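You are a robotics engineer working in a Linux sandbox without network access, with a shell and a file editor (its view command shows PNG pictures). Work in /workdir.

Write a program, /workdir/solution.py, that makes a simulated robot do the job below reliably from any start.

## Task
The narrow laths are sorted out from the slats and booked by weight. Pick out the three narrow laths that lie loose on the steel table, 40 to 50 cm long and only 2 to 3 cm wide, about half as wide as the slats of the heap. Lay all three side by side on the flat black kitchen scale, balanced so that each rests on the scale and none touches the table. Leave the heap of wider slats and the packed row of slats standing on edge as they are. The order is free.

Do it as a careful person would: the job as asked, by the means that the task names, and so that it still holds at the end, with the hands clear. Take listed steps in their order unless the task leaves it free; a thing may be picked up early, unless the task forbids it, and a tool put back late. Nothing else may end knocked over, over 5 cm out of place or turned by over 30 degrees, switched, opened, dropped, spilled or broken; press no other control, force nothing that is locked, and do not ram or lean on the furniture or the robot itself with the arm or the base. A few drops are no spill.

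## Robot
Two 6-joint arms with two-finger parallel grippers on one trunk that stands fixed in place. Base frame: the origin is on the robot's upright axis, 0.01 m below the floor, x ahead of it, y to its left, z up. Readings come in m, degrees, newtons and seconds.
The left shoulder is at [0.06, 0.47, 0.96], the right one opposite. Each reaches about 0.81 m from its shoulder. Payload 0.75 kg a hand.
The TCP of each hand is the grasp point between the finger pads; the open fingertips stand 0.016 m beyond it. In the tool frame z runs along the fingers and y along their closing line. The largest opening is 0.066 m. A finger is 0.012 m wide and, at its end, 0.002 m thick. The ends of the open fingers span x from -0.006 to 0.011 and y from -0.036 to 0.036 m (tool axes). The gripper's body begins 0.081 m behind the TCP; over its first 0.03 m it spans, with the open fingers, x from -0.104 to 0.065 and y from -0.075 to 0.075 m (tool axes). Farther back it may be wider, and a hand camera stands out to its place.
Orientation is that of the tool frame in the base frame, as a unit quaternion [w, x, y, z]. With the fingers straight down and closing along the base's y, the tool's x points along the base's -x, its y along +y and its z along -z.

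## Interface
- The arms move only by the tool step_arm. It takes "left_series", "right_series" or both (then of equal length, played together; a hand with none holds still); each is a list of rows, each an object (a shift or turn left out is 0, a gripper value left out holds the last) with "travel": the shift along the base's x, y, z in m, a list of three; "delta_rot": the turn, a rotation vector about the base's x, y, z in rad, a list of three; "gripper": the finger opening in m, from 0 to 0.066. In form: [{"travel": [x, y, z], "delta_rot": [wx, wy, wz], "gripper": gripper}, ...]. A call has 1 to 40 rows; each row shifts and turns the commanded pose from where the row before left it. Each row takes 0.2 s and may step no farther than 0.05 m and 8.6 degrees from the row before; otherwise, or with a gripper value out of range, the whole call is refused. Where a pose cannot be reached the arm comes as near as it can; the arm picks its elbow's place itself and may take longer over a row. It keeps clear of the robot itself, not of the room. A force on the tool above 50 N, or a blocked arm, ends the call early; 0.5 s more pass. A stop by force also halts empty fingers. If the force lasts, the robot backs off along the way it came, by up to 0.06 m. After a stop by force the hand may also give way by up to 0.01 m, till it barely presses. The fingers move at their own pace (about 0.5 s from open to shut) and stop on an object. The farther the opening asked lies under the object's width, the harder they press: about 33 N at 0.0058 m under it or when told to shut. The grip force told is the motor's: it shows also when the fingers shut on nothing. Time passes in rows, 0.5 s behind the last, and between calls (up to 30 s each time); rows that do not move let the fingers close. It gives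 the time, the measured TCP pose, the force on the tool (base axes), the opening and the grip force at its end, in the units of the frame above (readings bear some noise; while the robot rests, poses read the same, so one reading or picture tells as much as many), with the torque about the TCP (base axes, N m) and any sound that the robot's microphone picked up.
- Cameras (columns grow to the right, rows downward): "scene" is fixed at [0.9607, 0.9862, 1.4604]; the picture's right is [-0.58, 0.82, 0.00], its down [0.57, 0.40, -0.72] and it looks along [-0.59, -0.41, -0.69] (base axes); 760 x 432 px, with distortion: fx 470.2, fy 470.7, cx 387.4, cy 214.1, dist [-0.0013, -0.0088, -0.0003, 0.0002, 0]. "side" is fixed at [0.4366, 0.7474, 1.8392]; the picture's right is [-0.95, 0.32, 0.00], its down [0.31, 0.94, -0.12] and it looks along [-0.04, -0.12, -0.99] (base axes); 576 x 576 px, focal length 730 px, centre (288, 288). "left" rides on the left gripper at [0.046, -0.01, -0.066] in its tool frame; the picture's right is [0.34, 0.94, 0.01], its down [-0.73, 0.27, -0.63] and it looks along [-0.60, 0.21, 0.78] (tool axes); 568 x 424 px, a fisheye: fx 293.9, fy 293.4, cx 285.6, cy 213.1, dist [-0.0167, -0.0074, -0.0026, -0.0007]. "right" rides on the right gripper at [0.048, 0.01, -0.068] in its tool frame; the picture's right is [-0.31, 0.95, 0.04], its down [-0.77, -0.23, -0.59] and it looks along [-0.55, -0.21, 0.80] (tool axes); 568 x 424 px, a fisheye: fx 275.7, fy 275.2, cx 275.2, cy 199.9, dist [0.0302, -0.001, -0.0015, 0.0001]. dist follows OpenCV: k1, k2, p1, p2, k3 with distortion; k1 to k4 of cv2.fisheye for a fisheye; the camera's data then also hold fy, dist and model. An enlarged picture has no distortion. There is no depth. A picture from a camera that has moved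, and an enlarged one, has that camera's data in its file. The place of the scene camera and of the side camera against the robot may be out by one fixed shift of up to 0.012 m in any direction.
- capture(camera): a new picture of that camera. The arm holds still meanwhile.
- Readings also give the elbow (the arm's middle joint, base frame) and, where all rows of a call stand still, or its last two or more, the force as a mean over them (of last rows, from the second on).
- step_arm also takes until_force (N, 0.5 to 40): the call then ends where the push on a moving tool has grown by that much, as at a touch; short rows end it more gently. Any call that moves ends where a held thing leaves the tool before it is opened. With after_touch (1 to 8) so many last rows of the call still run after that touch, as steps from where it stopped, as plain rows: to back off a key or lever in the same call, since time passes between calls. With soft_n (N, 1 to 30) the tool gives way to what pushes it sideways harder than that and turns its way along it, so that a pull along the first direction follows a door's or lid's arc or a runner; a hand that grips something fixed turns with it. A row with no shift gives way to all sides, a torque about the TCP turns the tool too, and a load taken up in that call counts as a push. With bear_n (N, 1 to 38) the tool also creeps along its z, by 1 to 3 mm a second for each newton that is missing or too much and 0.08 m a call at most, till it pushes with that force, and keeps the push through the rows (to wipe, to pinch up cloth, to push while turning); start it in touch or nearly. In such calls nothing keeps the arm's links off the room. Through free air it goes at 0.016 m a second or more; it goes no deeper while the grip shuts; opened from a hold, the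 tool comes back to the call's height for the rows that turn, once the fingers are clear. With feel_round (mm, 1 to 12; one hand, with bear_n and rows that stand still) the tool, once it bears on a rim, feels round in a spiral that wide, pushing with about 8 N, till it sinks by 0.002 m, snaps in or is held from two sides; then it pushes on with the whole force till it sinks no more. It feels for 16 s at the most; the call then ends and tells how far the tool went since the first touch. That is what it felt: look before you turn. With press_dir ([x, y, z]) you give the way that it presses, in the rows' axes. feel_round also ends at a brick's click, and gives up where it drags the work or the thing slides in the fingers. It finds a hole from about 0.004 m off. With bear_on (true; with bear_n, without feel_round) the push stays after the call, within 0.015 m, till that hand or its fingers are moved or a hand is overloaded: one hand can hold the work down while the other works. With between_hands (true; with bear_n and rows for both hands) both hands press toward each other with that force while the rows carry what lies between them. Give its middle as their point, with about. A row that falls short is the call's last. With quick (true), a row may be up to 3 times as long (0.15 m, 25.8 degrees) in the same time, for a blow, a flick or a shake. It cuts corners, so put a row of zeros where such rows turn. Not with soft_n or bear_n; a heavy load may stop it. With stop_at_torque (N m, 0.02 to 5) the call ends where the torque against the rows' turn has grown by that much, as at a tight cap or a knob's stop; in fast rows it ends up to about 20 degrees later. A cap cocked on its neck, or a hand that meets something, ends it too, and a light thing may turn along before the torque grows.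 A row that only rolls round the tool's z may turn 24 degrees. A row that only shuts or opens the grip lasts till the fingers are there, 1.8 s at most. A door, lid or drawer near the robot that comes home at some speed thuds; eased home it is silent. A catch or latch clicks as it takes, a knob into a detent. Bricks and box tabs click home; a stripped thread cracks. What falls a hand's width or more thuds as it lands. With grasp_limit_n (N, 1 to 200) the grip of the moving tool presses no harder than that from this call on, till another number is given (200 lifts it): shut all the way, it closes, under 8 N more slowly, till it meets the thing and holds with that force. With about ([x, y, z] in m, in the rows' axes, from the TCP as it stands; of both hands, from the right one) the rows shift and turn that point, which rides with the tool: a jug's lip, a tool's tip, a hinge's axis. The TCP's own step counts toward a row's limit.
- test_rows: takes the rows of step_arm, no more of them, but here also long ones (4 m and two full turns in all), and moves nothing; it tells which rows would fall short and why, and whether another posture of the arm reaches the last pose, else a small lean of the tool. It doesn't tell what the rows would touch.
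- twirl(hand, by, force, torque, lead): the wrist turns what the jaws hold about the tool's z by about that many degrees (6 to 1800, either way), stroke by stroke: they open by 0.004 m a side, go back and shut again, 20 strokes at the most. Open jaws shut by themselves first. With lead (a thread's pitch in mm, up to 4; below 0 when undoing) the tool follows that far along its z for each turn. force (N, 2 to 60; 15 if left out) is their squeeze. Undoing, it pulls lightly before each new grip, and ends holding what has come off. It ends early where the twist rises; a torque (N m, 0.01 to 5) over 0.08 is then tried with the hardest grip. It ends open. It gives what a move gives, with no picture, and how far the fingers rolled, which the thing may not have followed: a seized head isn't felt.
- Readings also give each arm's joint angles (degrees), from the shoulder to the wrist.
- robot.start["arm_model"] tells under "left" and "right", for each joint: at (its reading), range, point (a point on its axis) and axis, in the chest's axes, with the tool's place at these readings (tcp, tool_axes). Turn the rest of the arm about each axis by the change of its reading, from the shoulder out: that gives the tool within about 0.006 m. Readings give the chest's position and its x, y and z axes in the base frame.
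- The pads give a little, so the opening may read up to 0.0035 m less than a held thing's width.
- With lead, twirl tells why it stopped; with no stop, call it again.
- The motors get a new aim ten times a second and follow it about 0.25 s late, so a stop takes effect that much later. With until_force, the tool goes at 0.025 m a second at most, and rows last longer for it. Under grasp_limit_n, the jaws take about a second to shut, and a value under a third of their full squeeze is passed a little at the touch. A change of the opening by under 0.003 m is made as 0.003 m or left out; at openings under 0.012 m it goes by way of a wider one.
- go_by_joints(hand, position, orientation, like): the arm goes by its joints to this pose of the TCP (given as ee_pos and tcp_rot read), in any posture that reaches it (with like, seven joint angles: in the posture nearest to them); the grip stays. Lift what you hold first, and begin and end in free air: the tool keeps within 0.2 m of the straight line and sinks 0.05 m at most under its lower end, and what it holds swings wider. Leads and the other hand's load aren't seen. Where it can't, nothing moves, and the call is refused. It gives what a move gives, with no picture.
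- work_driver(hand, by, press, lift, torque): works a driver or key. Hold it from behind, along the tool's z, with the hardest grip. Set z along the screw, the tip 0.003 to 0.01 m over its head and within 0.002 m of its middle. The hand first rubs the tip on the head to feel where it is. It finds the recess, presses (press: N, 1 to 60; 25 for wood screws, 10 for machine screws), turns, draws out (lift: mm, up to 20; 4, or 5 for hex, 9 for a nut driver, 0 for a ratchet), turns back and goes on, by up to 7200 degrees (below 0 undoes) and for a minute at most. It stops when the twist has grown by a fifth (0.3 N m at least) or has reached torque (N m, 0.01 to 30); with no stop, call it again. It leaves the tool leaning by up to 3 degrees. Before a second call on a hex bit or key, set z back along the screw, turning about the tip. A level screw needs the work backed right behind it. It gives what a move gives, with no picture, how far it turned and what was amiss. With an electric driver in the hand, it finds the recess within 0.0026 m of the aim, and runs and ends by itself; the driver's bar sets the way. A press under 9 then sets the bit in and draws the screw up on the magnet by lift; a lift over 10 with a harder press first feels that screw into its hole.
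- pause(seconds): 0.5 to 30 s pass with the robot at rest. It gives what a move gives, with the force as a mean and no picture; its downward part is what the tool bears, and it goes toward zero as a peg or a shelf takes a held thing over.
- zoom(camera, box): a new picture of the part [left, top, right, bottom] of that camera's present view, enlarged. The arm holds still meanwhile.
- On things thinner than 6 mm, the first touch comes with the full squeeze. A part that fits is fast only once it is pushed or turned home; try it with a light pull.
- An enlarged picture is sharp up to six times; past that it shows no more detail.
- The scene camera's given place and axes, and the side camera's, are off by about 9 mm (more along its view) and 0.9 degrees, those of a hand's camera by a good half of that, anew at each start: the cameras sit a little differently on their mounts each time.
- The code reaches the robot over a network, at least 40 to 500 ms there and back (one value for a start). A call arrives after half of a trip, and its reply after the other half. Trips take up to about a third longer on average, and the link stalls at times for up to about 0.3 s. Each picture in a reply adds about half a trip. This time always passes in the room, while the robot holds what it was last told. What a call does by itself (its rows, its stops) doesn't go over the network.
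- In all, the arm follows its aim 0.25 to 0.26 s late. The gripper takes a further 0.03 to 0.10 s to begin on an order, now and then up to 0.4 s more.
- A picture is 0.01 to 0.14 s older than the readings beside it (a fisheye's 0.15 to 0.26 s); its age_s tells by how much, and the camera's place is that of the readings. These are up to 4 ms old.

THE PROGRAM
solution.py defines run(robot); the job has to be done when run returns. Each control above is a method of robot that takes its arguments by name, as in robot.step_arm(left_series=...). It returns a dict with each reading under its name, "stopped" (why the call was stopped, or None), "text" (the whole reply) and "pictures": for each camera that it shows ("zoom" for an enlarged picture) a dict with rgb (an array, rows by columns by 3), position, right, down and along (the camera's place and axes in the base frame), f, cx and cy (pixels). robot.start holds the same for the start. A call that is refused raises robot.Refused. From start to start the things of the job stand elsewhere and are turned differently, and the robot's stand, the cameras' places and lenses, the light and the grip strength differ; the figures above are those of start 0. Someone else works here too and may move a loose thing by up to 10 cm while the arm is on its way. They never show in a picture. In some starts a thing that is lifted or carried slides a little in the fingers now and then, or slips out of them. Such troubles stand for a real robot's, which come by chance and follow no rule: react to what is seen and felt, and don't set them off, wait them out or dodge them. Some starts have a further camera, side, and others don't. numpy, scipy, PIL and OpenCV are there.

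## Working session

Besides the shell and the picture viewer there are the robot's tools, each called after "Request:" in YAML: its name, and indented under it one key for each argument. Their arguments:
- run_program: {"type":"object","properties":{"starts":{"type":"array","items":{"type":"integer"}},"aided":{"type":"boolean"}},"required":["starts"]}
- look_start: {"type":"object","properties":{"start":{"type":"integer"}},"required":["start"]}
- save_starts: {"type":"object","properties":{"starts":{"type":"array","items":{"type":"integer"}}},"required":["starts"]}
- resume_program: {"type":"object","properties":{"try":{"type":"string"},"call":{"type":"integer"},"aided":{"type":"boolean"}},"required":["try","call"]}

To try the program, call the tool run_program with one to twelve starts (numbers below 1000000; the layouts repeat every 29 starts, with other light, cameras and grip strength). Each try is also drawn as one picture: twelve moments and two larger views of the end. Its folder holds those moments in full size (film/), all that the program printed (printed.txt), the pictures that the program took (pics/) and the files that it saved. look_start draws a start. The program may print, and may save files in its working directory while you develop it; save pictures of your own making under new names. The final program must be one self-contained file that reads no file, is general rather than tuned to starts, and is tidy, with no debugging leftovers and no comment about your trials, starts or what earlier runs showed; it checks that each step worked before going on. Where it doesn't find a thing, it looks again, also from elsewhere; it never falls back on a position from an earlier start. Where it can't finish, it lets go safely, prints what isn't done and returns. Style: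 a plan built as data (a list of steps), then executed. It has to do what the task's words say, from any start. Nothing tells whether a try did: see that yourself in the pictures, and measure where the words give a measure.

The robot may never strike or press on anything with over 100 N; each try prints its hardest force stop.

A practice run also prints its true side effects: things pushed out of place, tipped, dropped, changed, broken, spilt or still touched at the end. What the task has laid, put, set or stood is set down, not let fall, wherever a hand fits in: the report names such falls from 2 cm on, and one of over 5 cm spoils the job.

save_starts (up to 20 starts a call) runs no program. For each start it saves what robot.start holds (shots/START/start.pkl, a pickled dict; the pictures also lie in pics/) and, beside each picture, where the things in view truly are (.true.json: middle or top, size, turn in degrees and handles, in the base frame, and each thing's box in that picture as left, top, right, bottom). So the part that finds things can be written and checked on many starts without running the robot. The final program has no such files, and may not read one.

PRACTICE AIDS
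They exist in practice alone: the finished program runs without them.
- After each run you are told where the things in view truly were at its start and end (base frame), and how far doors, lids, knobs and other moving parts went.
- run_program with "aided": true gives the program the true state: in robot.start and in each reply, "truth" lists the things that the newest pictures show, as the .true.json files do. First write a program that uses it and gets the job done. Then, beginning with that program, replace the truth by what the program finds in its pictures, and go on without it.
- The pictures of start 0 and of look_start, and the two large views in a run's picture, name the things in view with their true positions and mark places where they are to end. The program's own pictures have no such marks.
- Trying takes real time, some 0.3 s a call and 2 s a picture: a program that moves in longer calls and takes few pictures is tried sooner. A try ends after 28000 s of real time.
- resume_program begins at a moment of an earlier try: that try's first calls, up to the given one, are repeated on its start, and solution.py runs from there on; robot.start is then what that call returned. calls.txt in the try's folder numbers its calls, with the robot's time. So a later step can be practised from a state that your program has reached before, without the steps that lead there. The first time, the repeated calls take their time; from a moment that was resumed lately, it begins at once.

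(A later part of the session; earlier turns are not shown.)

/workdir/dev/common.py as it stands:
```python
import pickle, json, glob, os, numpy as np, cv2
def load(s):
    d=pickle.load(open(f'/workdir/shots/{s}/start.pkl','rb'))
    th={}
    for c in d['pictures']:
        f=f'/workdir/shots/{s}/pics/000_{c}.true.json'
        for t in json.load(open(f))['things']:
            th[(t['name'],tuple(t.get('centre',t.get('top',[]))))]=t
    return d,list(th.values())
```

View /workdir/dev/m_scene0.png

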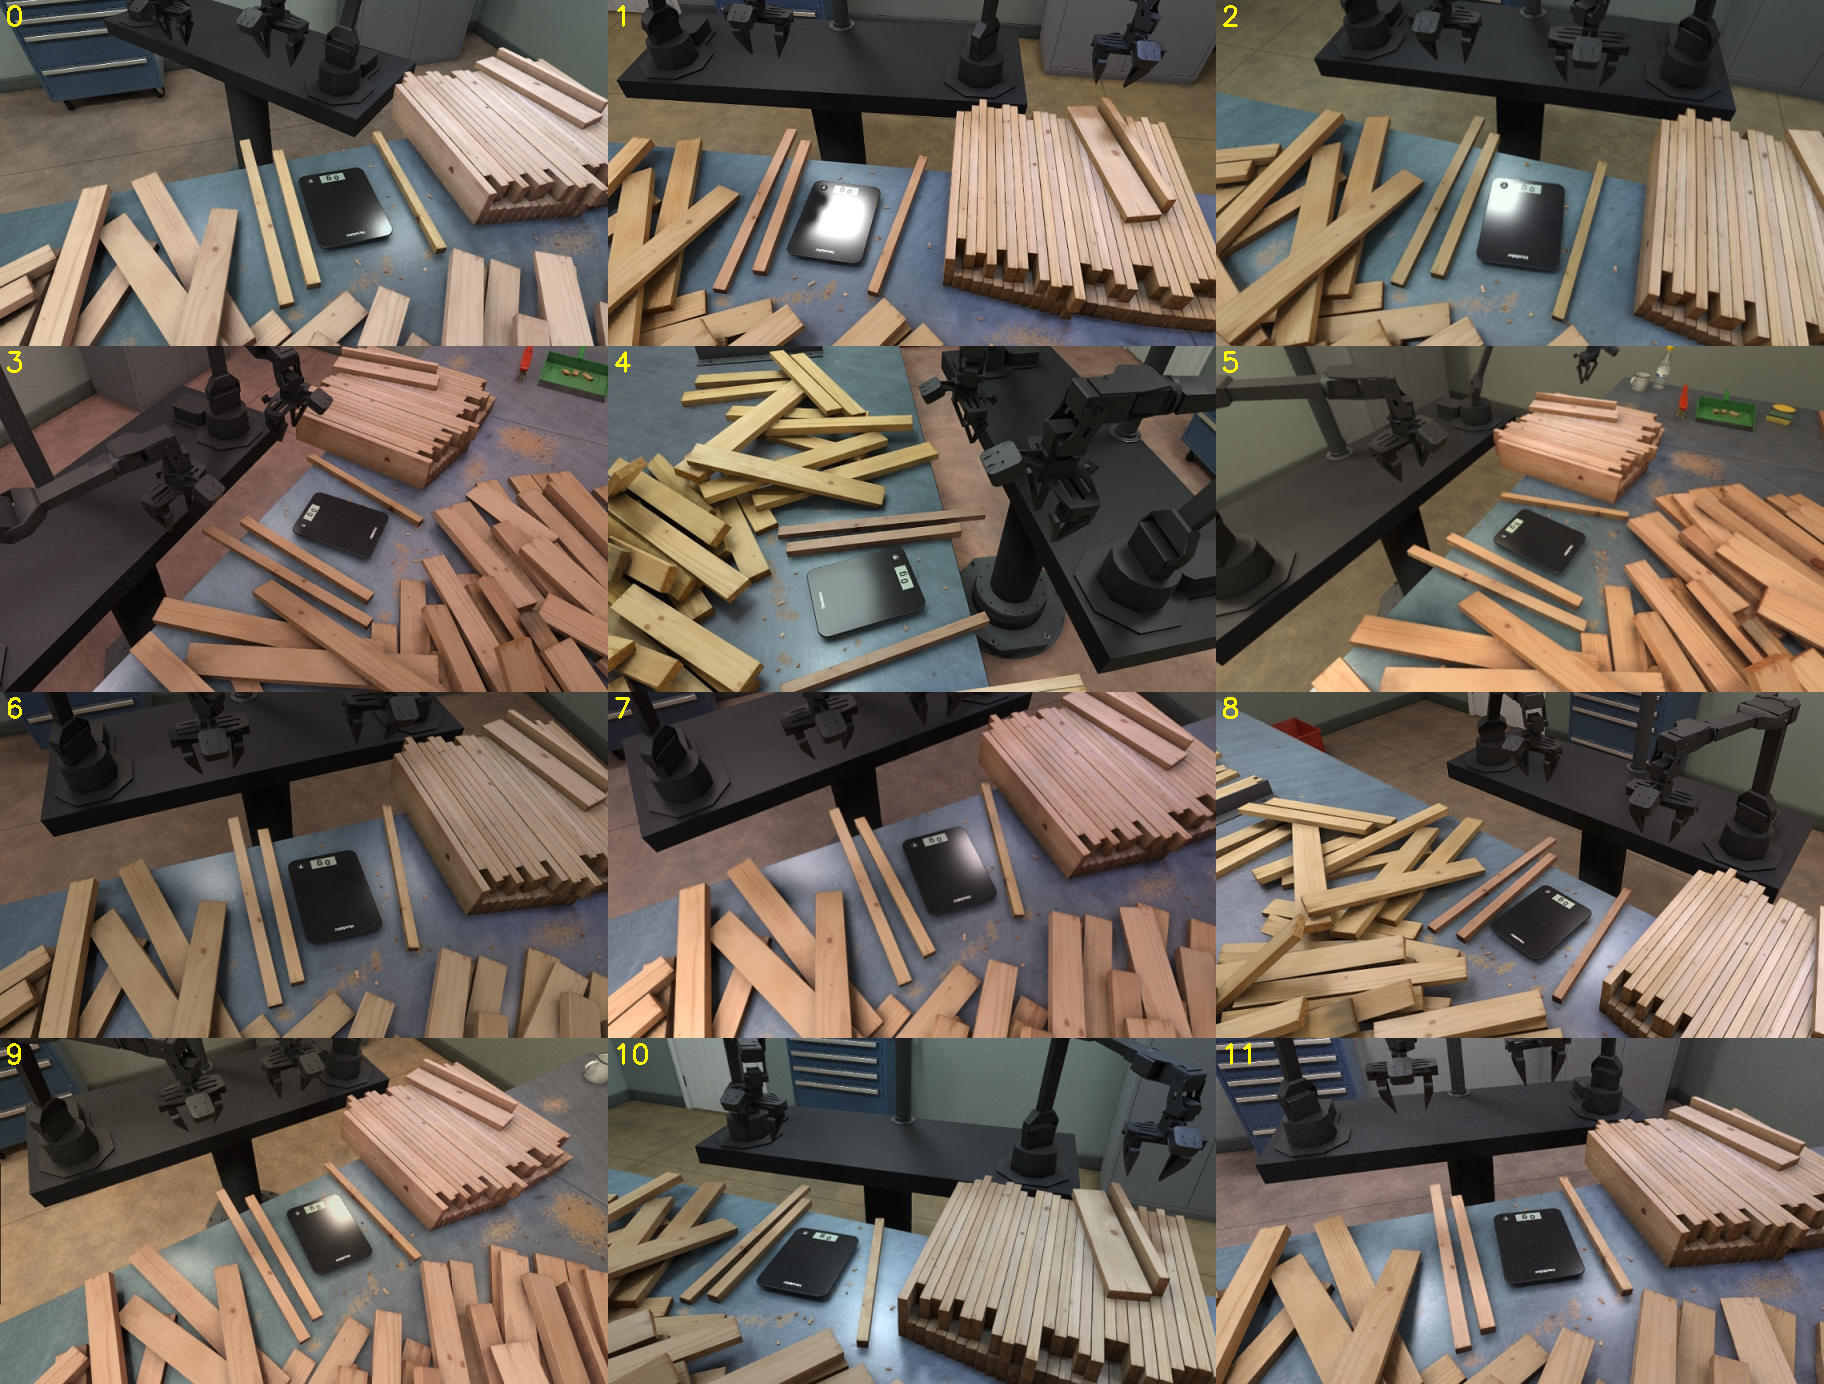

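View /workdir/dev/m_scene1.png

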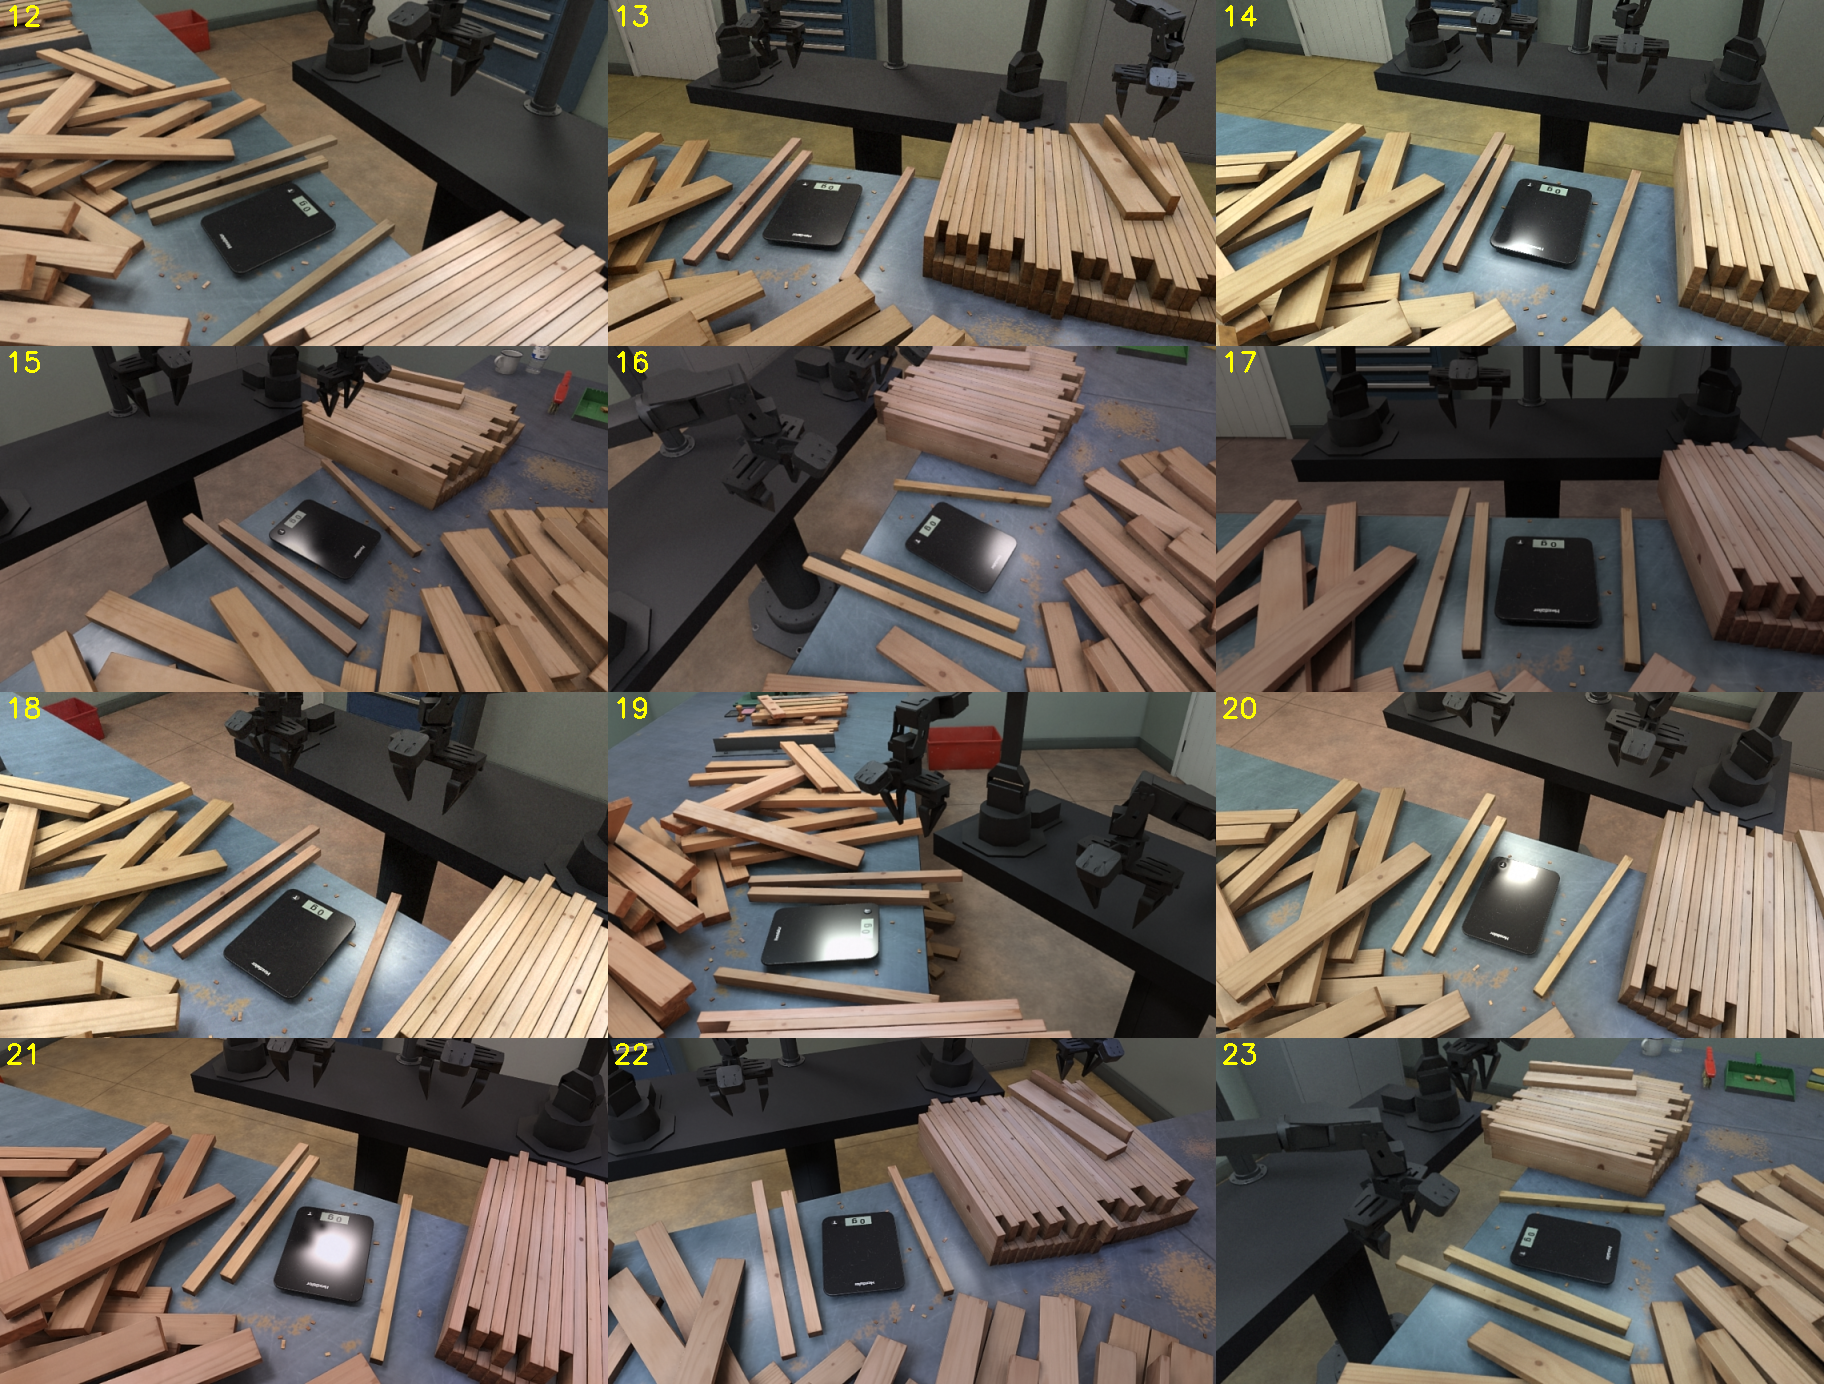

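View /workdir/dev/m_scene2.png

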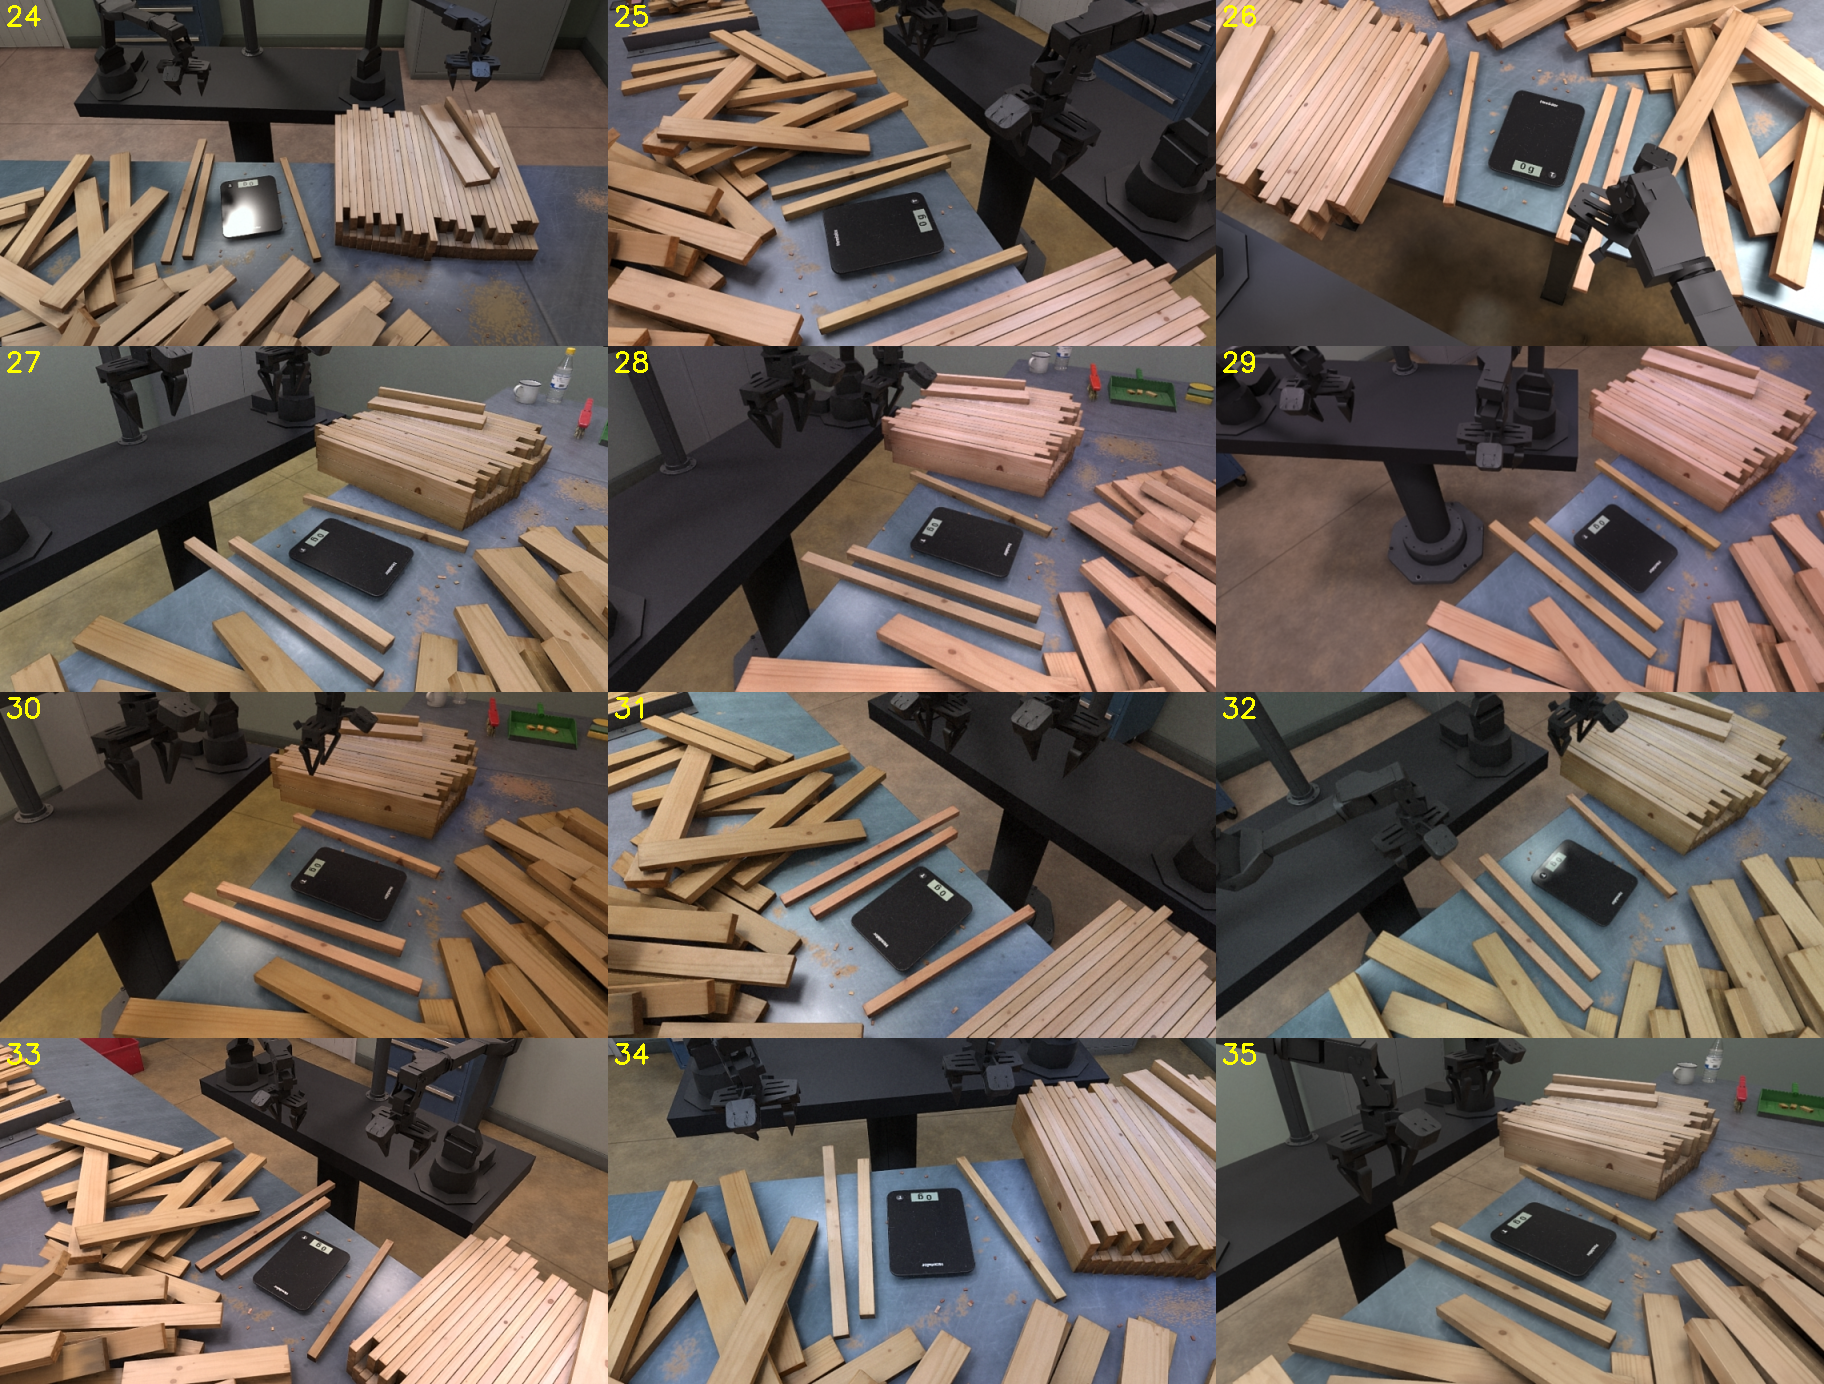

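```bash
cd /workdir && python3 -c "
import sys; sys.path.insert(0,'dev')
from common import *
ims=[]
for s in range(0,20):
    d,th=load(s)
    im=d['pictures']['side']['rgb'][:,:,::-1].copy()
    im=cv2.resize(im,(360,360),interpolation=cv2.INTER_AREA)
    cv2.putText(im,str(s),(5,25),0,0.9,(0,255,255),2)
    ims.append(im)
cv2.imwrite(f'dev/m_side.png',np.vstack([np.hstack(ims[i*5:i*5+5]) for i in range(4)]))
ims=[]
for s in range(1,7):
  for c in ('left','right'):
    d,th=load(s)
    im=d['pictures'][c]['rgb'][:,:,::-1].copy()
    im=cv2.resize(im,(454,340),interpolation=cv2.INTER_AREA)
    cv2.putText(im,str(s),(5,25),0,0.9,(0,255,255),2)
    ims.append(im)
cv2.imwrite(f'dev/m_hand.png',np.vstack([np.hstack(ims[i*4:i*4+4]) for i in range(3)]))
"
```

```text
(no output)
```

View /workdir/dev/m_side.png

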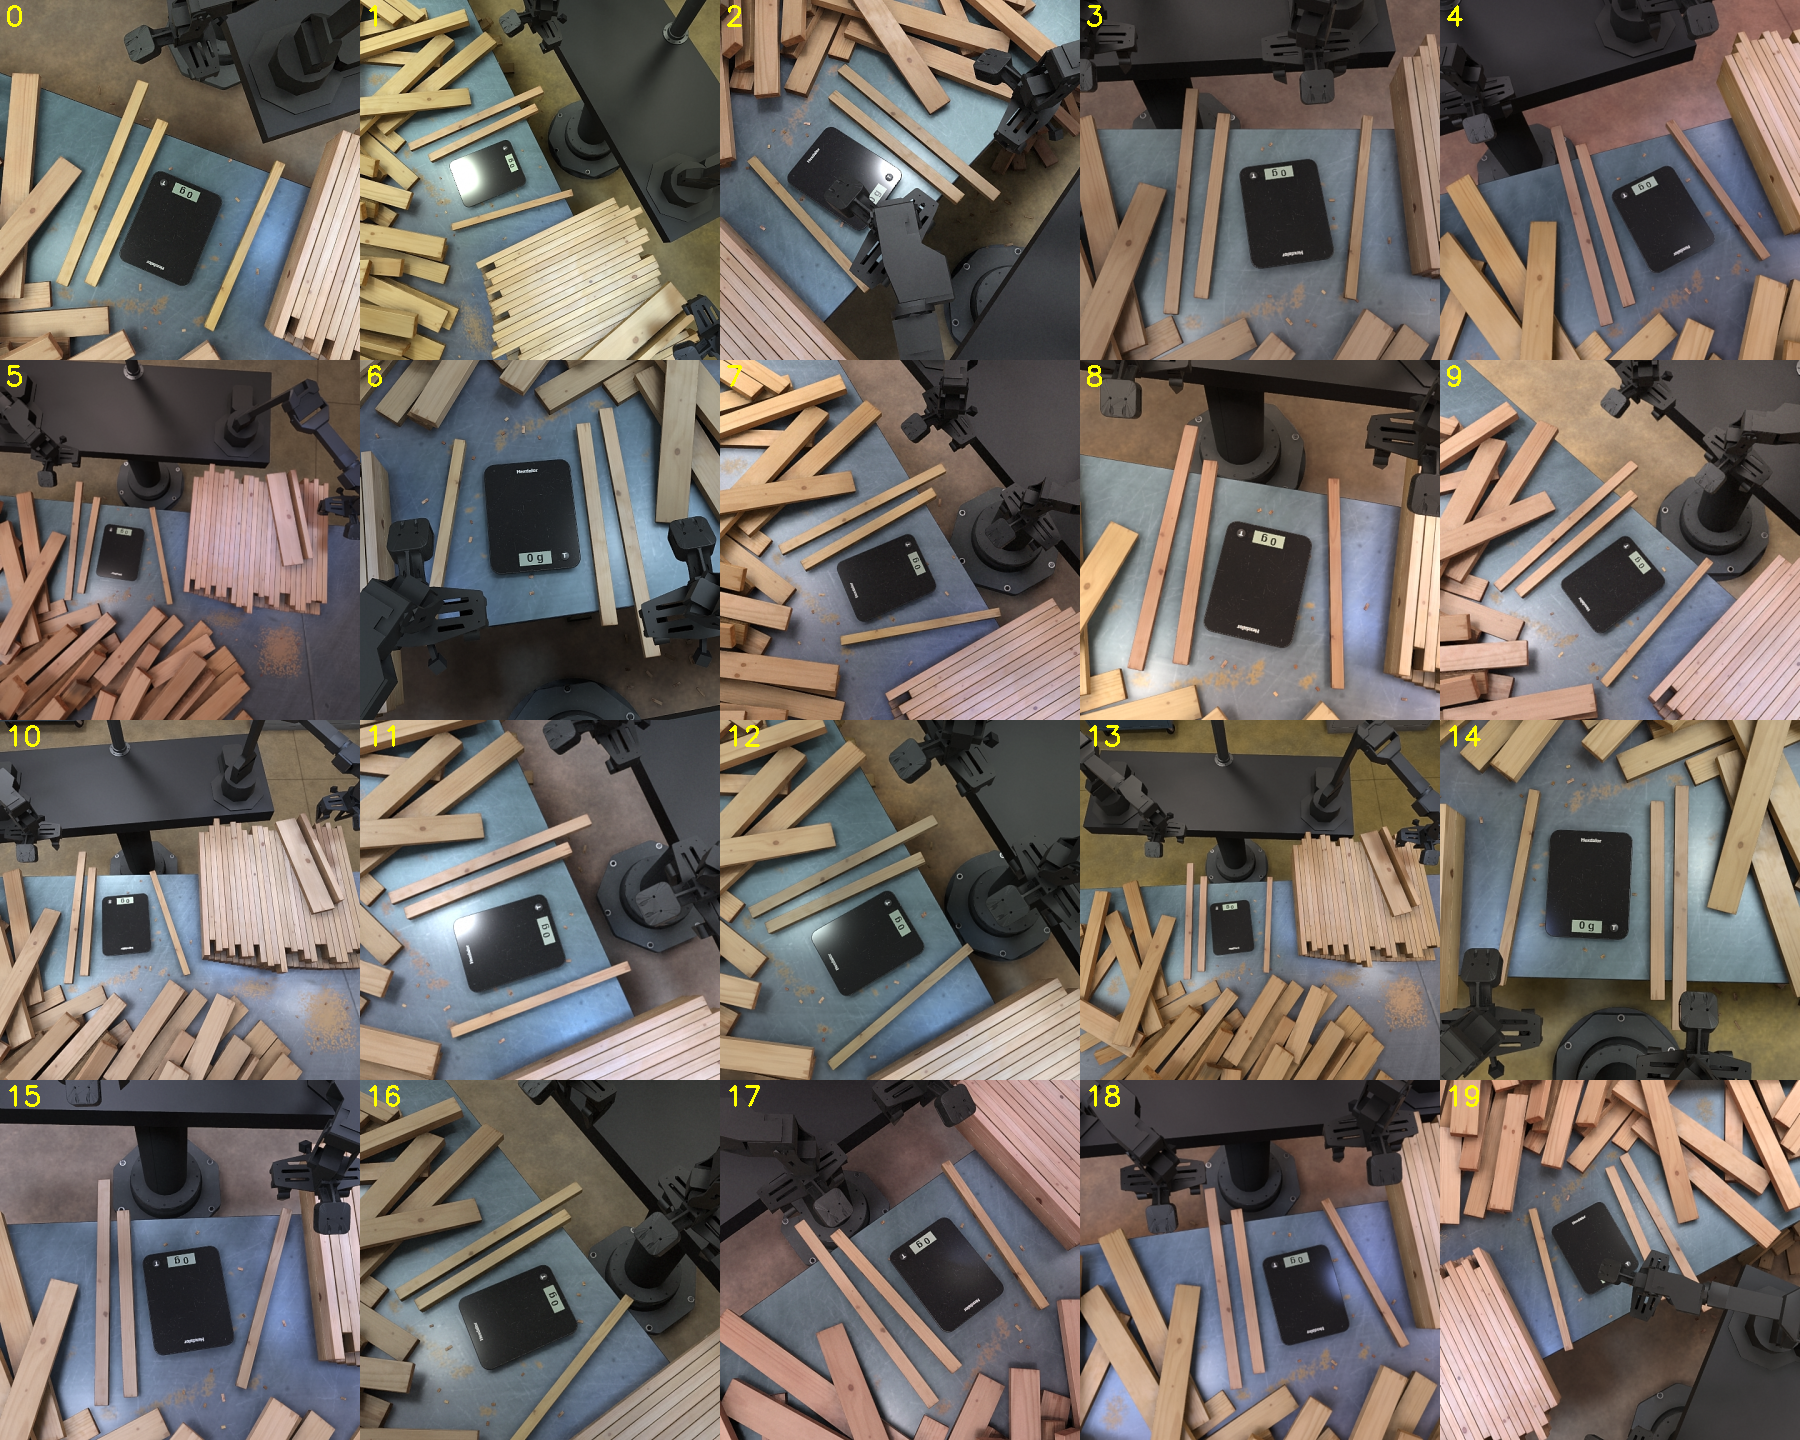

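View /workdir/dev/m_hand.png

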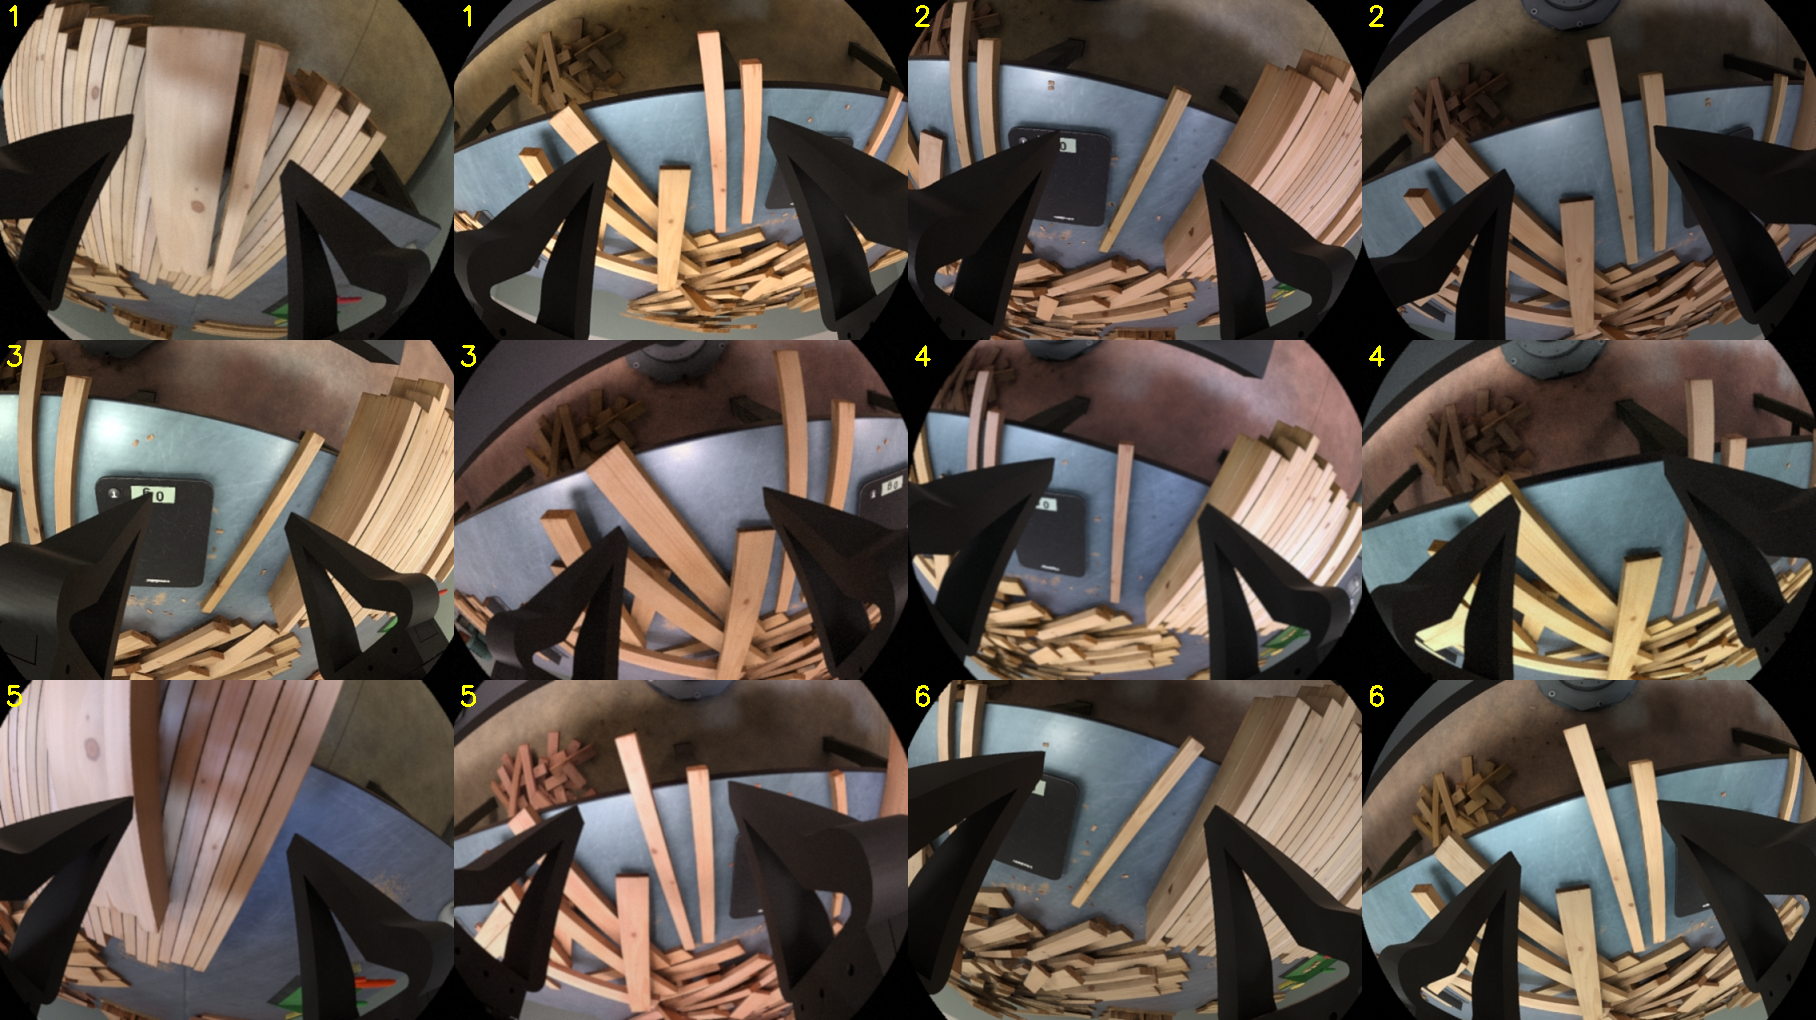

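```bash
cd /workdir && cat > dev/base.py <<'E'
import numpy as np, cv2, pickle, time
from scipy.spatial.transform import Rotation as Rot

DOWN = np.diag([-1.0, 1.0, -1.0])
def quat_R(q): return Rot.from_quat([q[1], q[2], q[3], q[0]]).as_matrix()
def tool_R(yaw, pitch, roll=0.0):
    return Rot.from_euler('ZXY', [yaw, roll, -pitch]).as_matrix() @ DOWN
def pose(r, h): return np.array(r[h + '_ee_pos']), quat_R(r[h + '_tcp_rot'])
def rows_to(p0, R0, p1, R1, step=0.03, turn=7.0, grip=None):
    rv = Rot.from_matrix(R1 @ R0.T).as_rotvec()
    n = int(max(1, np.ceil(np.linalg.norm(p1 - p0) / step), np.ceil(np.degrees(np.linalg.norm(rv)) / turn)))
    row = {'travel': ((p1 - p0) / n).tolist(), 'delta_rot': (rv / n).tolist()}
    if grip is not None: row['gripper'] = grip
    return [dict(row) for _ in range(n)]
def show(r, h, tag=''):
    p, R = pose(r, h)
    e = Rot.from_matrix(R @ DOWN).as_euler('ZXY', degrees=True)
    print(tag, 't', r['time_s'], h, p.round(4), 'yaw/roll/-pitch', e.round(1), 'F', r[h + '_force'], 'T', r[h + '_ft_torque'], 'w', r[h + '_width'], r[h + '_grasp_force'], 'q', r[h + '_joint angles'], r['stopped'], list(r.get('pictures', {})))
E
cat dev/base.py > solution.py; cat >> solution.py <<'E'

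def run(robot):
    r = robot.start
    print(r['truth'])
    h = 'left'
    p, R = pose(r, h)
    p1, R1 = np.array([0.55, 0.2, 0.93]), tool_R(0, 0)
    r = robot.step_arm(left_series=rows_to(p, R, p1, R1))
    print(r['text']); print(r.keys())
    show(r, h)
    r = robot.step_arm(left_series=[{}]); show(r, h, 'zero')
    r = robot.step_arm(left_series=[{}]); show(r, h, 'zero')
    for k in range(3):
        r = robot.step_arm(left_series=[{'travel': [0, 0, 0.005]}]); show(r, h, 'up5')
    for k in range(3):
        r = robot.step_arm(left_series=[{'travel': [0, 0, -0.005]}]); show(r, h, 'down5')
    for k in range(3):
        r = robot.step_arm(left_series=[{'travel': [0, 0.003, 0]}]); show(r, h, 'y+3')
    for k in range(3):
        r = robot.step_arm(left_series=[{'travel': [0, -0.003, 0]}]); show(r, h, 'y-3')
    def zoom(cam, P, half):
        c = robot.start['pictures'][cam]
        d = P - c['position']
        u = c['cx'] + c['f'] * (d @ c['right']) / (d @ c['along']); v = c['cy'] + c['f'] * (d @ c['down']) / (d @ c['along'])
        z = robot.zoom(camera=cam, box=[int(max(0, u - half)), int(max(0, v - half)), int(u + half), int(v + half)])
        print(z['text'][-600:]); print({k: (v if k != 'rgb' else v.shape) for k, v in z['pictures']['zoom'].items()})
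    zoom('scene', p1 + [0, 0, 0.06], 70)
    R2 = tool_R(np.radians(50), np.radians(0), np.radians(-40))
    r = robot.step_arm(left_series=rows_to(p1, R1, p1, R2)); show(r, h)
    zoom('scene', p1 - R2[:, 2] * 0.06, 70)
    R3 = tool_R(np.radians(-40), np.radians(40), 0)
    r = robot.step_arm(left_series=rows_to(p1, R2, p1, R3, grip=0.04)); show(r, h)
    zoom('scene', p1 - R3[:, 2] * 0.06, 70)
    t = robot.test_rows(left_series=[{'travel': [0.2, -0.2, -0.1]}]); print(t)
    r = robot.capture(camera='left'); print(r['text'], r.keys(), r['pictures'].keys())
    r = robot.pause(seconds=0.5); print(r['text'], r.keys())
E
```

```text
(no output)
```

Request:
run_program:
  starts: [9]
  aided: true

```text
start 9: the program ran to its end; ended at 21 s after 23 calls; force stops 0; side effects: none; picture: runs/003_start9/film.png
truly, at the start (base frame, m): narrow lath middle [0.608, 0.232, 0.784], turned 7.0 degrees; kitchen scale middle [0.63, 0.087, 0.782], turned -94.0 degrees; narrow lath middle [0.624, -0.055, 0.784], turned 2.0 degrees; narrow lath middle [0.608, -0.114, 0.782], turned 4.0 degrees; wood splinter middle [0.507, 0.144, 0.775], turned -95.0 degrees; kitchen scale tare button middle [0.541, 0.038, 0.792], slid to -0.0 (shut 0.0, open 0.002); stacked slat middle [0.503, 0.36, 0.852], turned 4.0 degrees; stacked slat middle [0.529, 0.342, 0.851], turned 4.0 degrees; stacked slat middle [0.506, 0.379, 0.852], turned 4.0 degrees; stacked slat middle [0.486, 0.398, 0.851], turned 4.0 degrees; stacked slat middle [0.532, 0.342, 0.799], turned 4.0 degrees; stacked slat middle [0.512, 0.42, 0.851], turned 4.0 degrees; stacked slat middle [0.537, 0.362, 0.799], turned 4.0 degrees; stacked slat middle [0.525, 0.38, 0.799], turned 4.0 degrees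; stacked slat middle [0.495, 0.438, 0.852], turned 4.0 degrees; stacked slat middle [0.504, 0.399, 0.799], turned 4.0 degrees
truly, at the end (base frame, m): narrow lath middle [0.608, 0.232, 0.784], turned 7.0 degrees; kitchen scale middle [0.63, 0.087, 0.782], turned -94.0 degrees; narrow lath middle [0.624, -0.055, 0.784], turned 2.0 degrees; narrow lath middle [0.608, -0.114, 0.782], turned 4.0 degrees; stacked slat middle [0.529, 0.342, 0.851], turned 4.0 degrees; wood splinter middle [0.507, 0.144, 0.775], turned -95.0 degrees; wood crumb middle [0.642, 0.194, 0.775], turned 55.0 degrees; stacked slat middle [0.503, 0.36, 0.852], turned 4.0 degrees; stacked slat middle [0.532, 0.342, 0.799], turned 4.0 degrees; stacked slat middle [0.506, 0.379, 0.852], turned 4.0 degrees; wood crumb middle [0.459, 0.109, 0.775], turned -94.0 degrees; stacked slat middle [0.537, 0.362, 0.799], turned 4.0 degrees; kitchen scale tare button middle [0.541, 0.038, 0.792], slid to -0.0 (shut 0.0, open 0.002); stacked slat middle [0.525, 0.38, 0.799], turned 4.0 degrees; stacked slat middle [0.486, 0.398, 0.851], turned 4.0 degrees; stacked slat middle [0.512, 0.42, 0.851], turned 4.0 degrees
truly, parts that move: kitchen scale tare button slides from 0 (shut) to 2 (open) mm: -0 at the start, -0 to -0 on the way, -0 at the end
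 'foot_top_z': [0.773, 0.825]}, {'name': 'stacked slat', 'centre': [0.506, 0.379, 0.852], 'size': [0.464, 0.019, 0.053], 'yaw': 4.0, 'tilt': 0, 'foot_top_z': [0.825, 0.878]}, {'name': 'wood crumb', 'centre': [0.459, 0.109, 0.775], 'size': [0.009, 0.006, 0.003], 'yaw': -94.0, 'tilt': 0, 'foot_top_z': [0.773, 0.776]}, {'name': 'stacked slat', 'centre': [0.537, 0.362, 0.799], 'size': [0.439, 0.018, 0.052], 'yaw': 4.0, 'tilt': 0, 'foot_top_z': [0.773, 0.825]}, {'name': 'kitchen scale tare button', 'centre': [0.541, 0.038, 0.792], 'handles': [[0.541, 0.038, 0.794]], 'moves': 'slides', 'axis': [0.0, 0.0, -1.0], 'now': -0.0, 'shut_open': [0.0, 0.002]}, {'name': 'stacked slat', 'centre': [0.525, 0.38, 0.799], 'size': [0.468, 0.02, 0.052], 'yaw': 4.0, 'tilt': 0, 'foot_top_z': [0.773, 0.825]}, {'name': 'stacked slat', 'centre': [0.486, 0.398, 0.851], 'size': [0.489, 0.02, 0.052], 'yaw': 4.0, 'tilt': 0, 'foot_top_z': [0.825, 0.877]}, {'name': 'stacked slat', 'centre': [0.512, 0.42, 0.851], 'size': [0.48, 0.019, 0.052], 'yaw': 4.0, 'tilt': 0, 'foot_top_z': [0.825, 0.878]}, {'name': 'stacked slat', 'centre': [0.504, 0.399, 0.799], 'size': [0.515, 0.02, 0.052], 'yaw': 4.0, 'tilt': 0, 'foot_top_z': [0.773, 0.825]}], 'pictures': {}}
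taken dict_keys(['stopped', 'text', 'taken', 'truth', 'pictures']) dict_keys(['left'])
time_s: 20.9
left_ee_pos: [0.5454, 0.2011, 0.9128]
left_tcp_rot: [0.301, 0.323, 0.889, -0.125]
left_force: [-1.4, -0.9, -7.4]
left_mean force: [-0.74, -0.89, -7.42]
left_ft_torque: [-0.17, -0.26, 0.19]
left_width: 0.0399
left_grasp_force: 0.0
left_joint angles: [25.2, 23.1, 0.0, 95.3, 23.8, 26.9, -32.7]
left_elbow: [0.216, 0.3971, 1.2129]
right_ee_pos: [0.3357, -0.1123, 1.0215]
right_tcp_rot: [-0.004, 0.0, 1.0, -0.004]
right_force: [6.5, 8.9, 5.4]
right_mean force: [6.0, 8.8, 5.47]
right_ft_torque: [-0.32, 0.12, -0.03]
right_width: 0.0661
right_grasp_force: 0.0
right_joint angles: [52.3, 19.0, 0.0, 71.6, 0.1, 90.2, 52.3]
right_elbow: [0.154, -0.348, 1.224]
chest position: [-0.0001, 0.0001, 0.9599]
chest axes: [[1.0, 0.0, 0.0], [0.0, 1.0, 0.0], [0.0, 0.0, 1.0]] dict_keys(['stopped', 'text', 'time_s', 'left_ee_pos', 'left_tcp_rot', 'left_force', 'left_mean force', 'left_ft_torque', 'left_width', 'left_grasp_force', 'left_joint angles', 'left_elbow', 'right_ee_pos', 'right_tcp_rot', 'right_force', 'right_mean force', 'right_ft_torque', 'right_width', 'right_grasp_force', 'right_joint angles', 'right_elbow', 'chest position', 'chest axes', 'truth', 'pictures'])
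```

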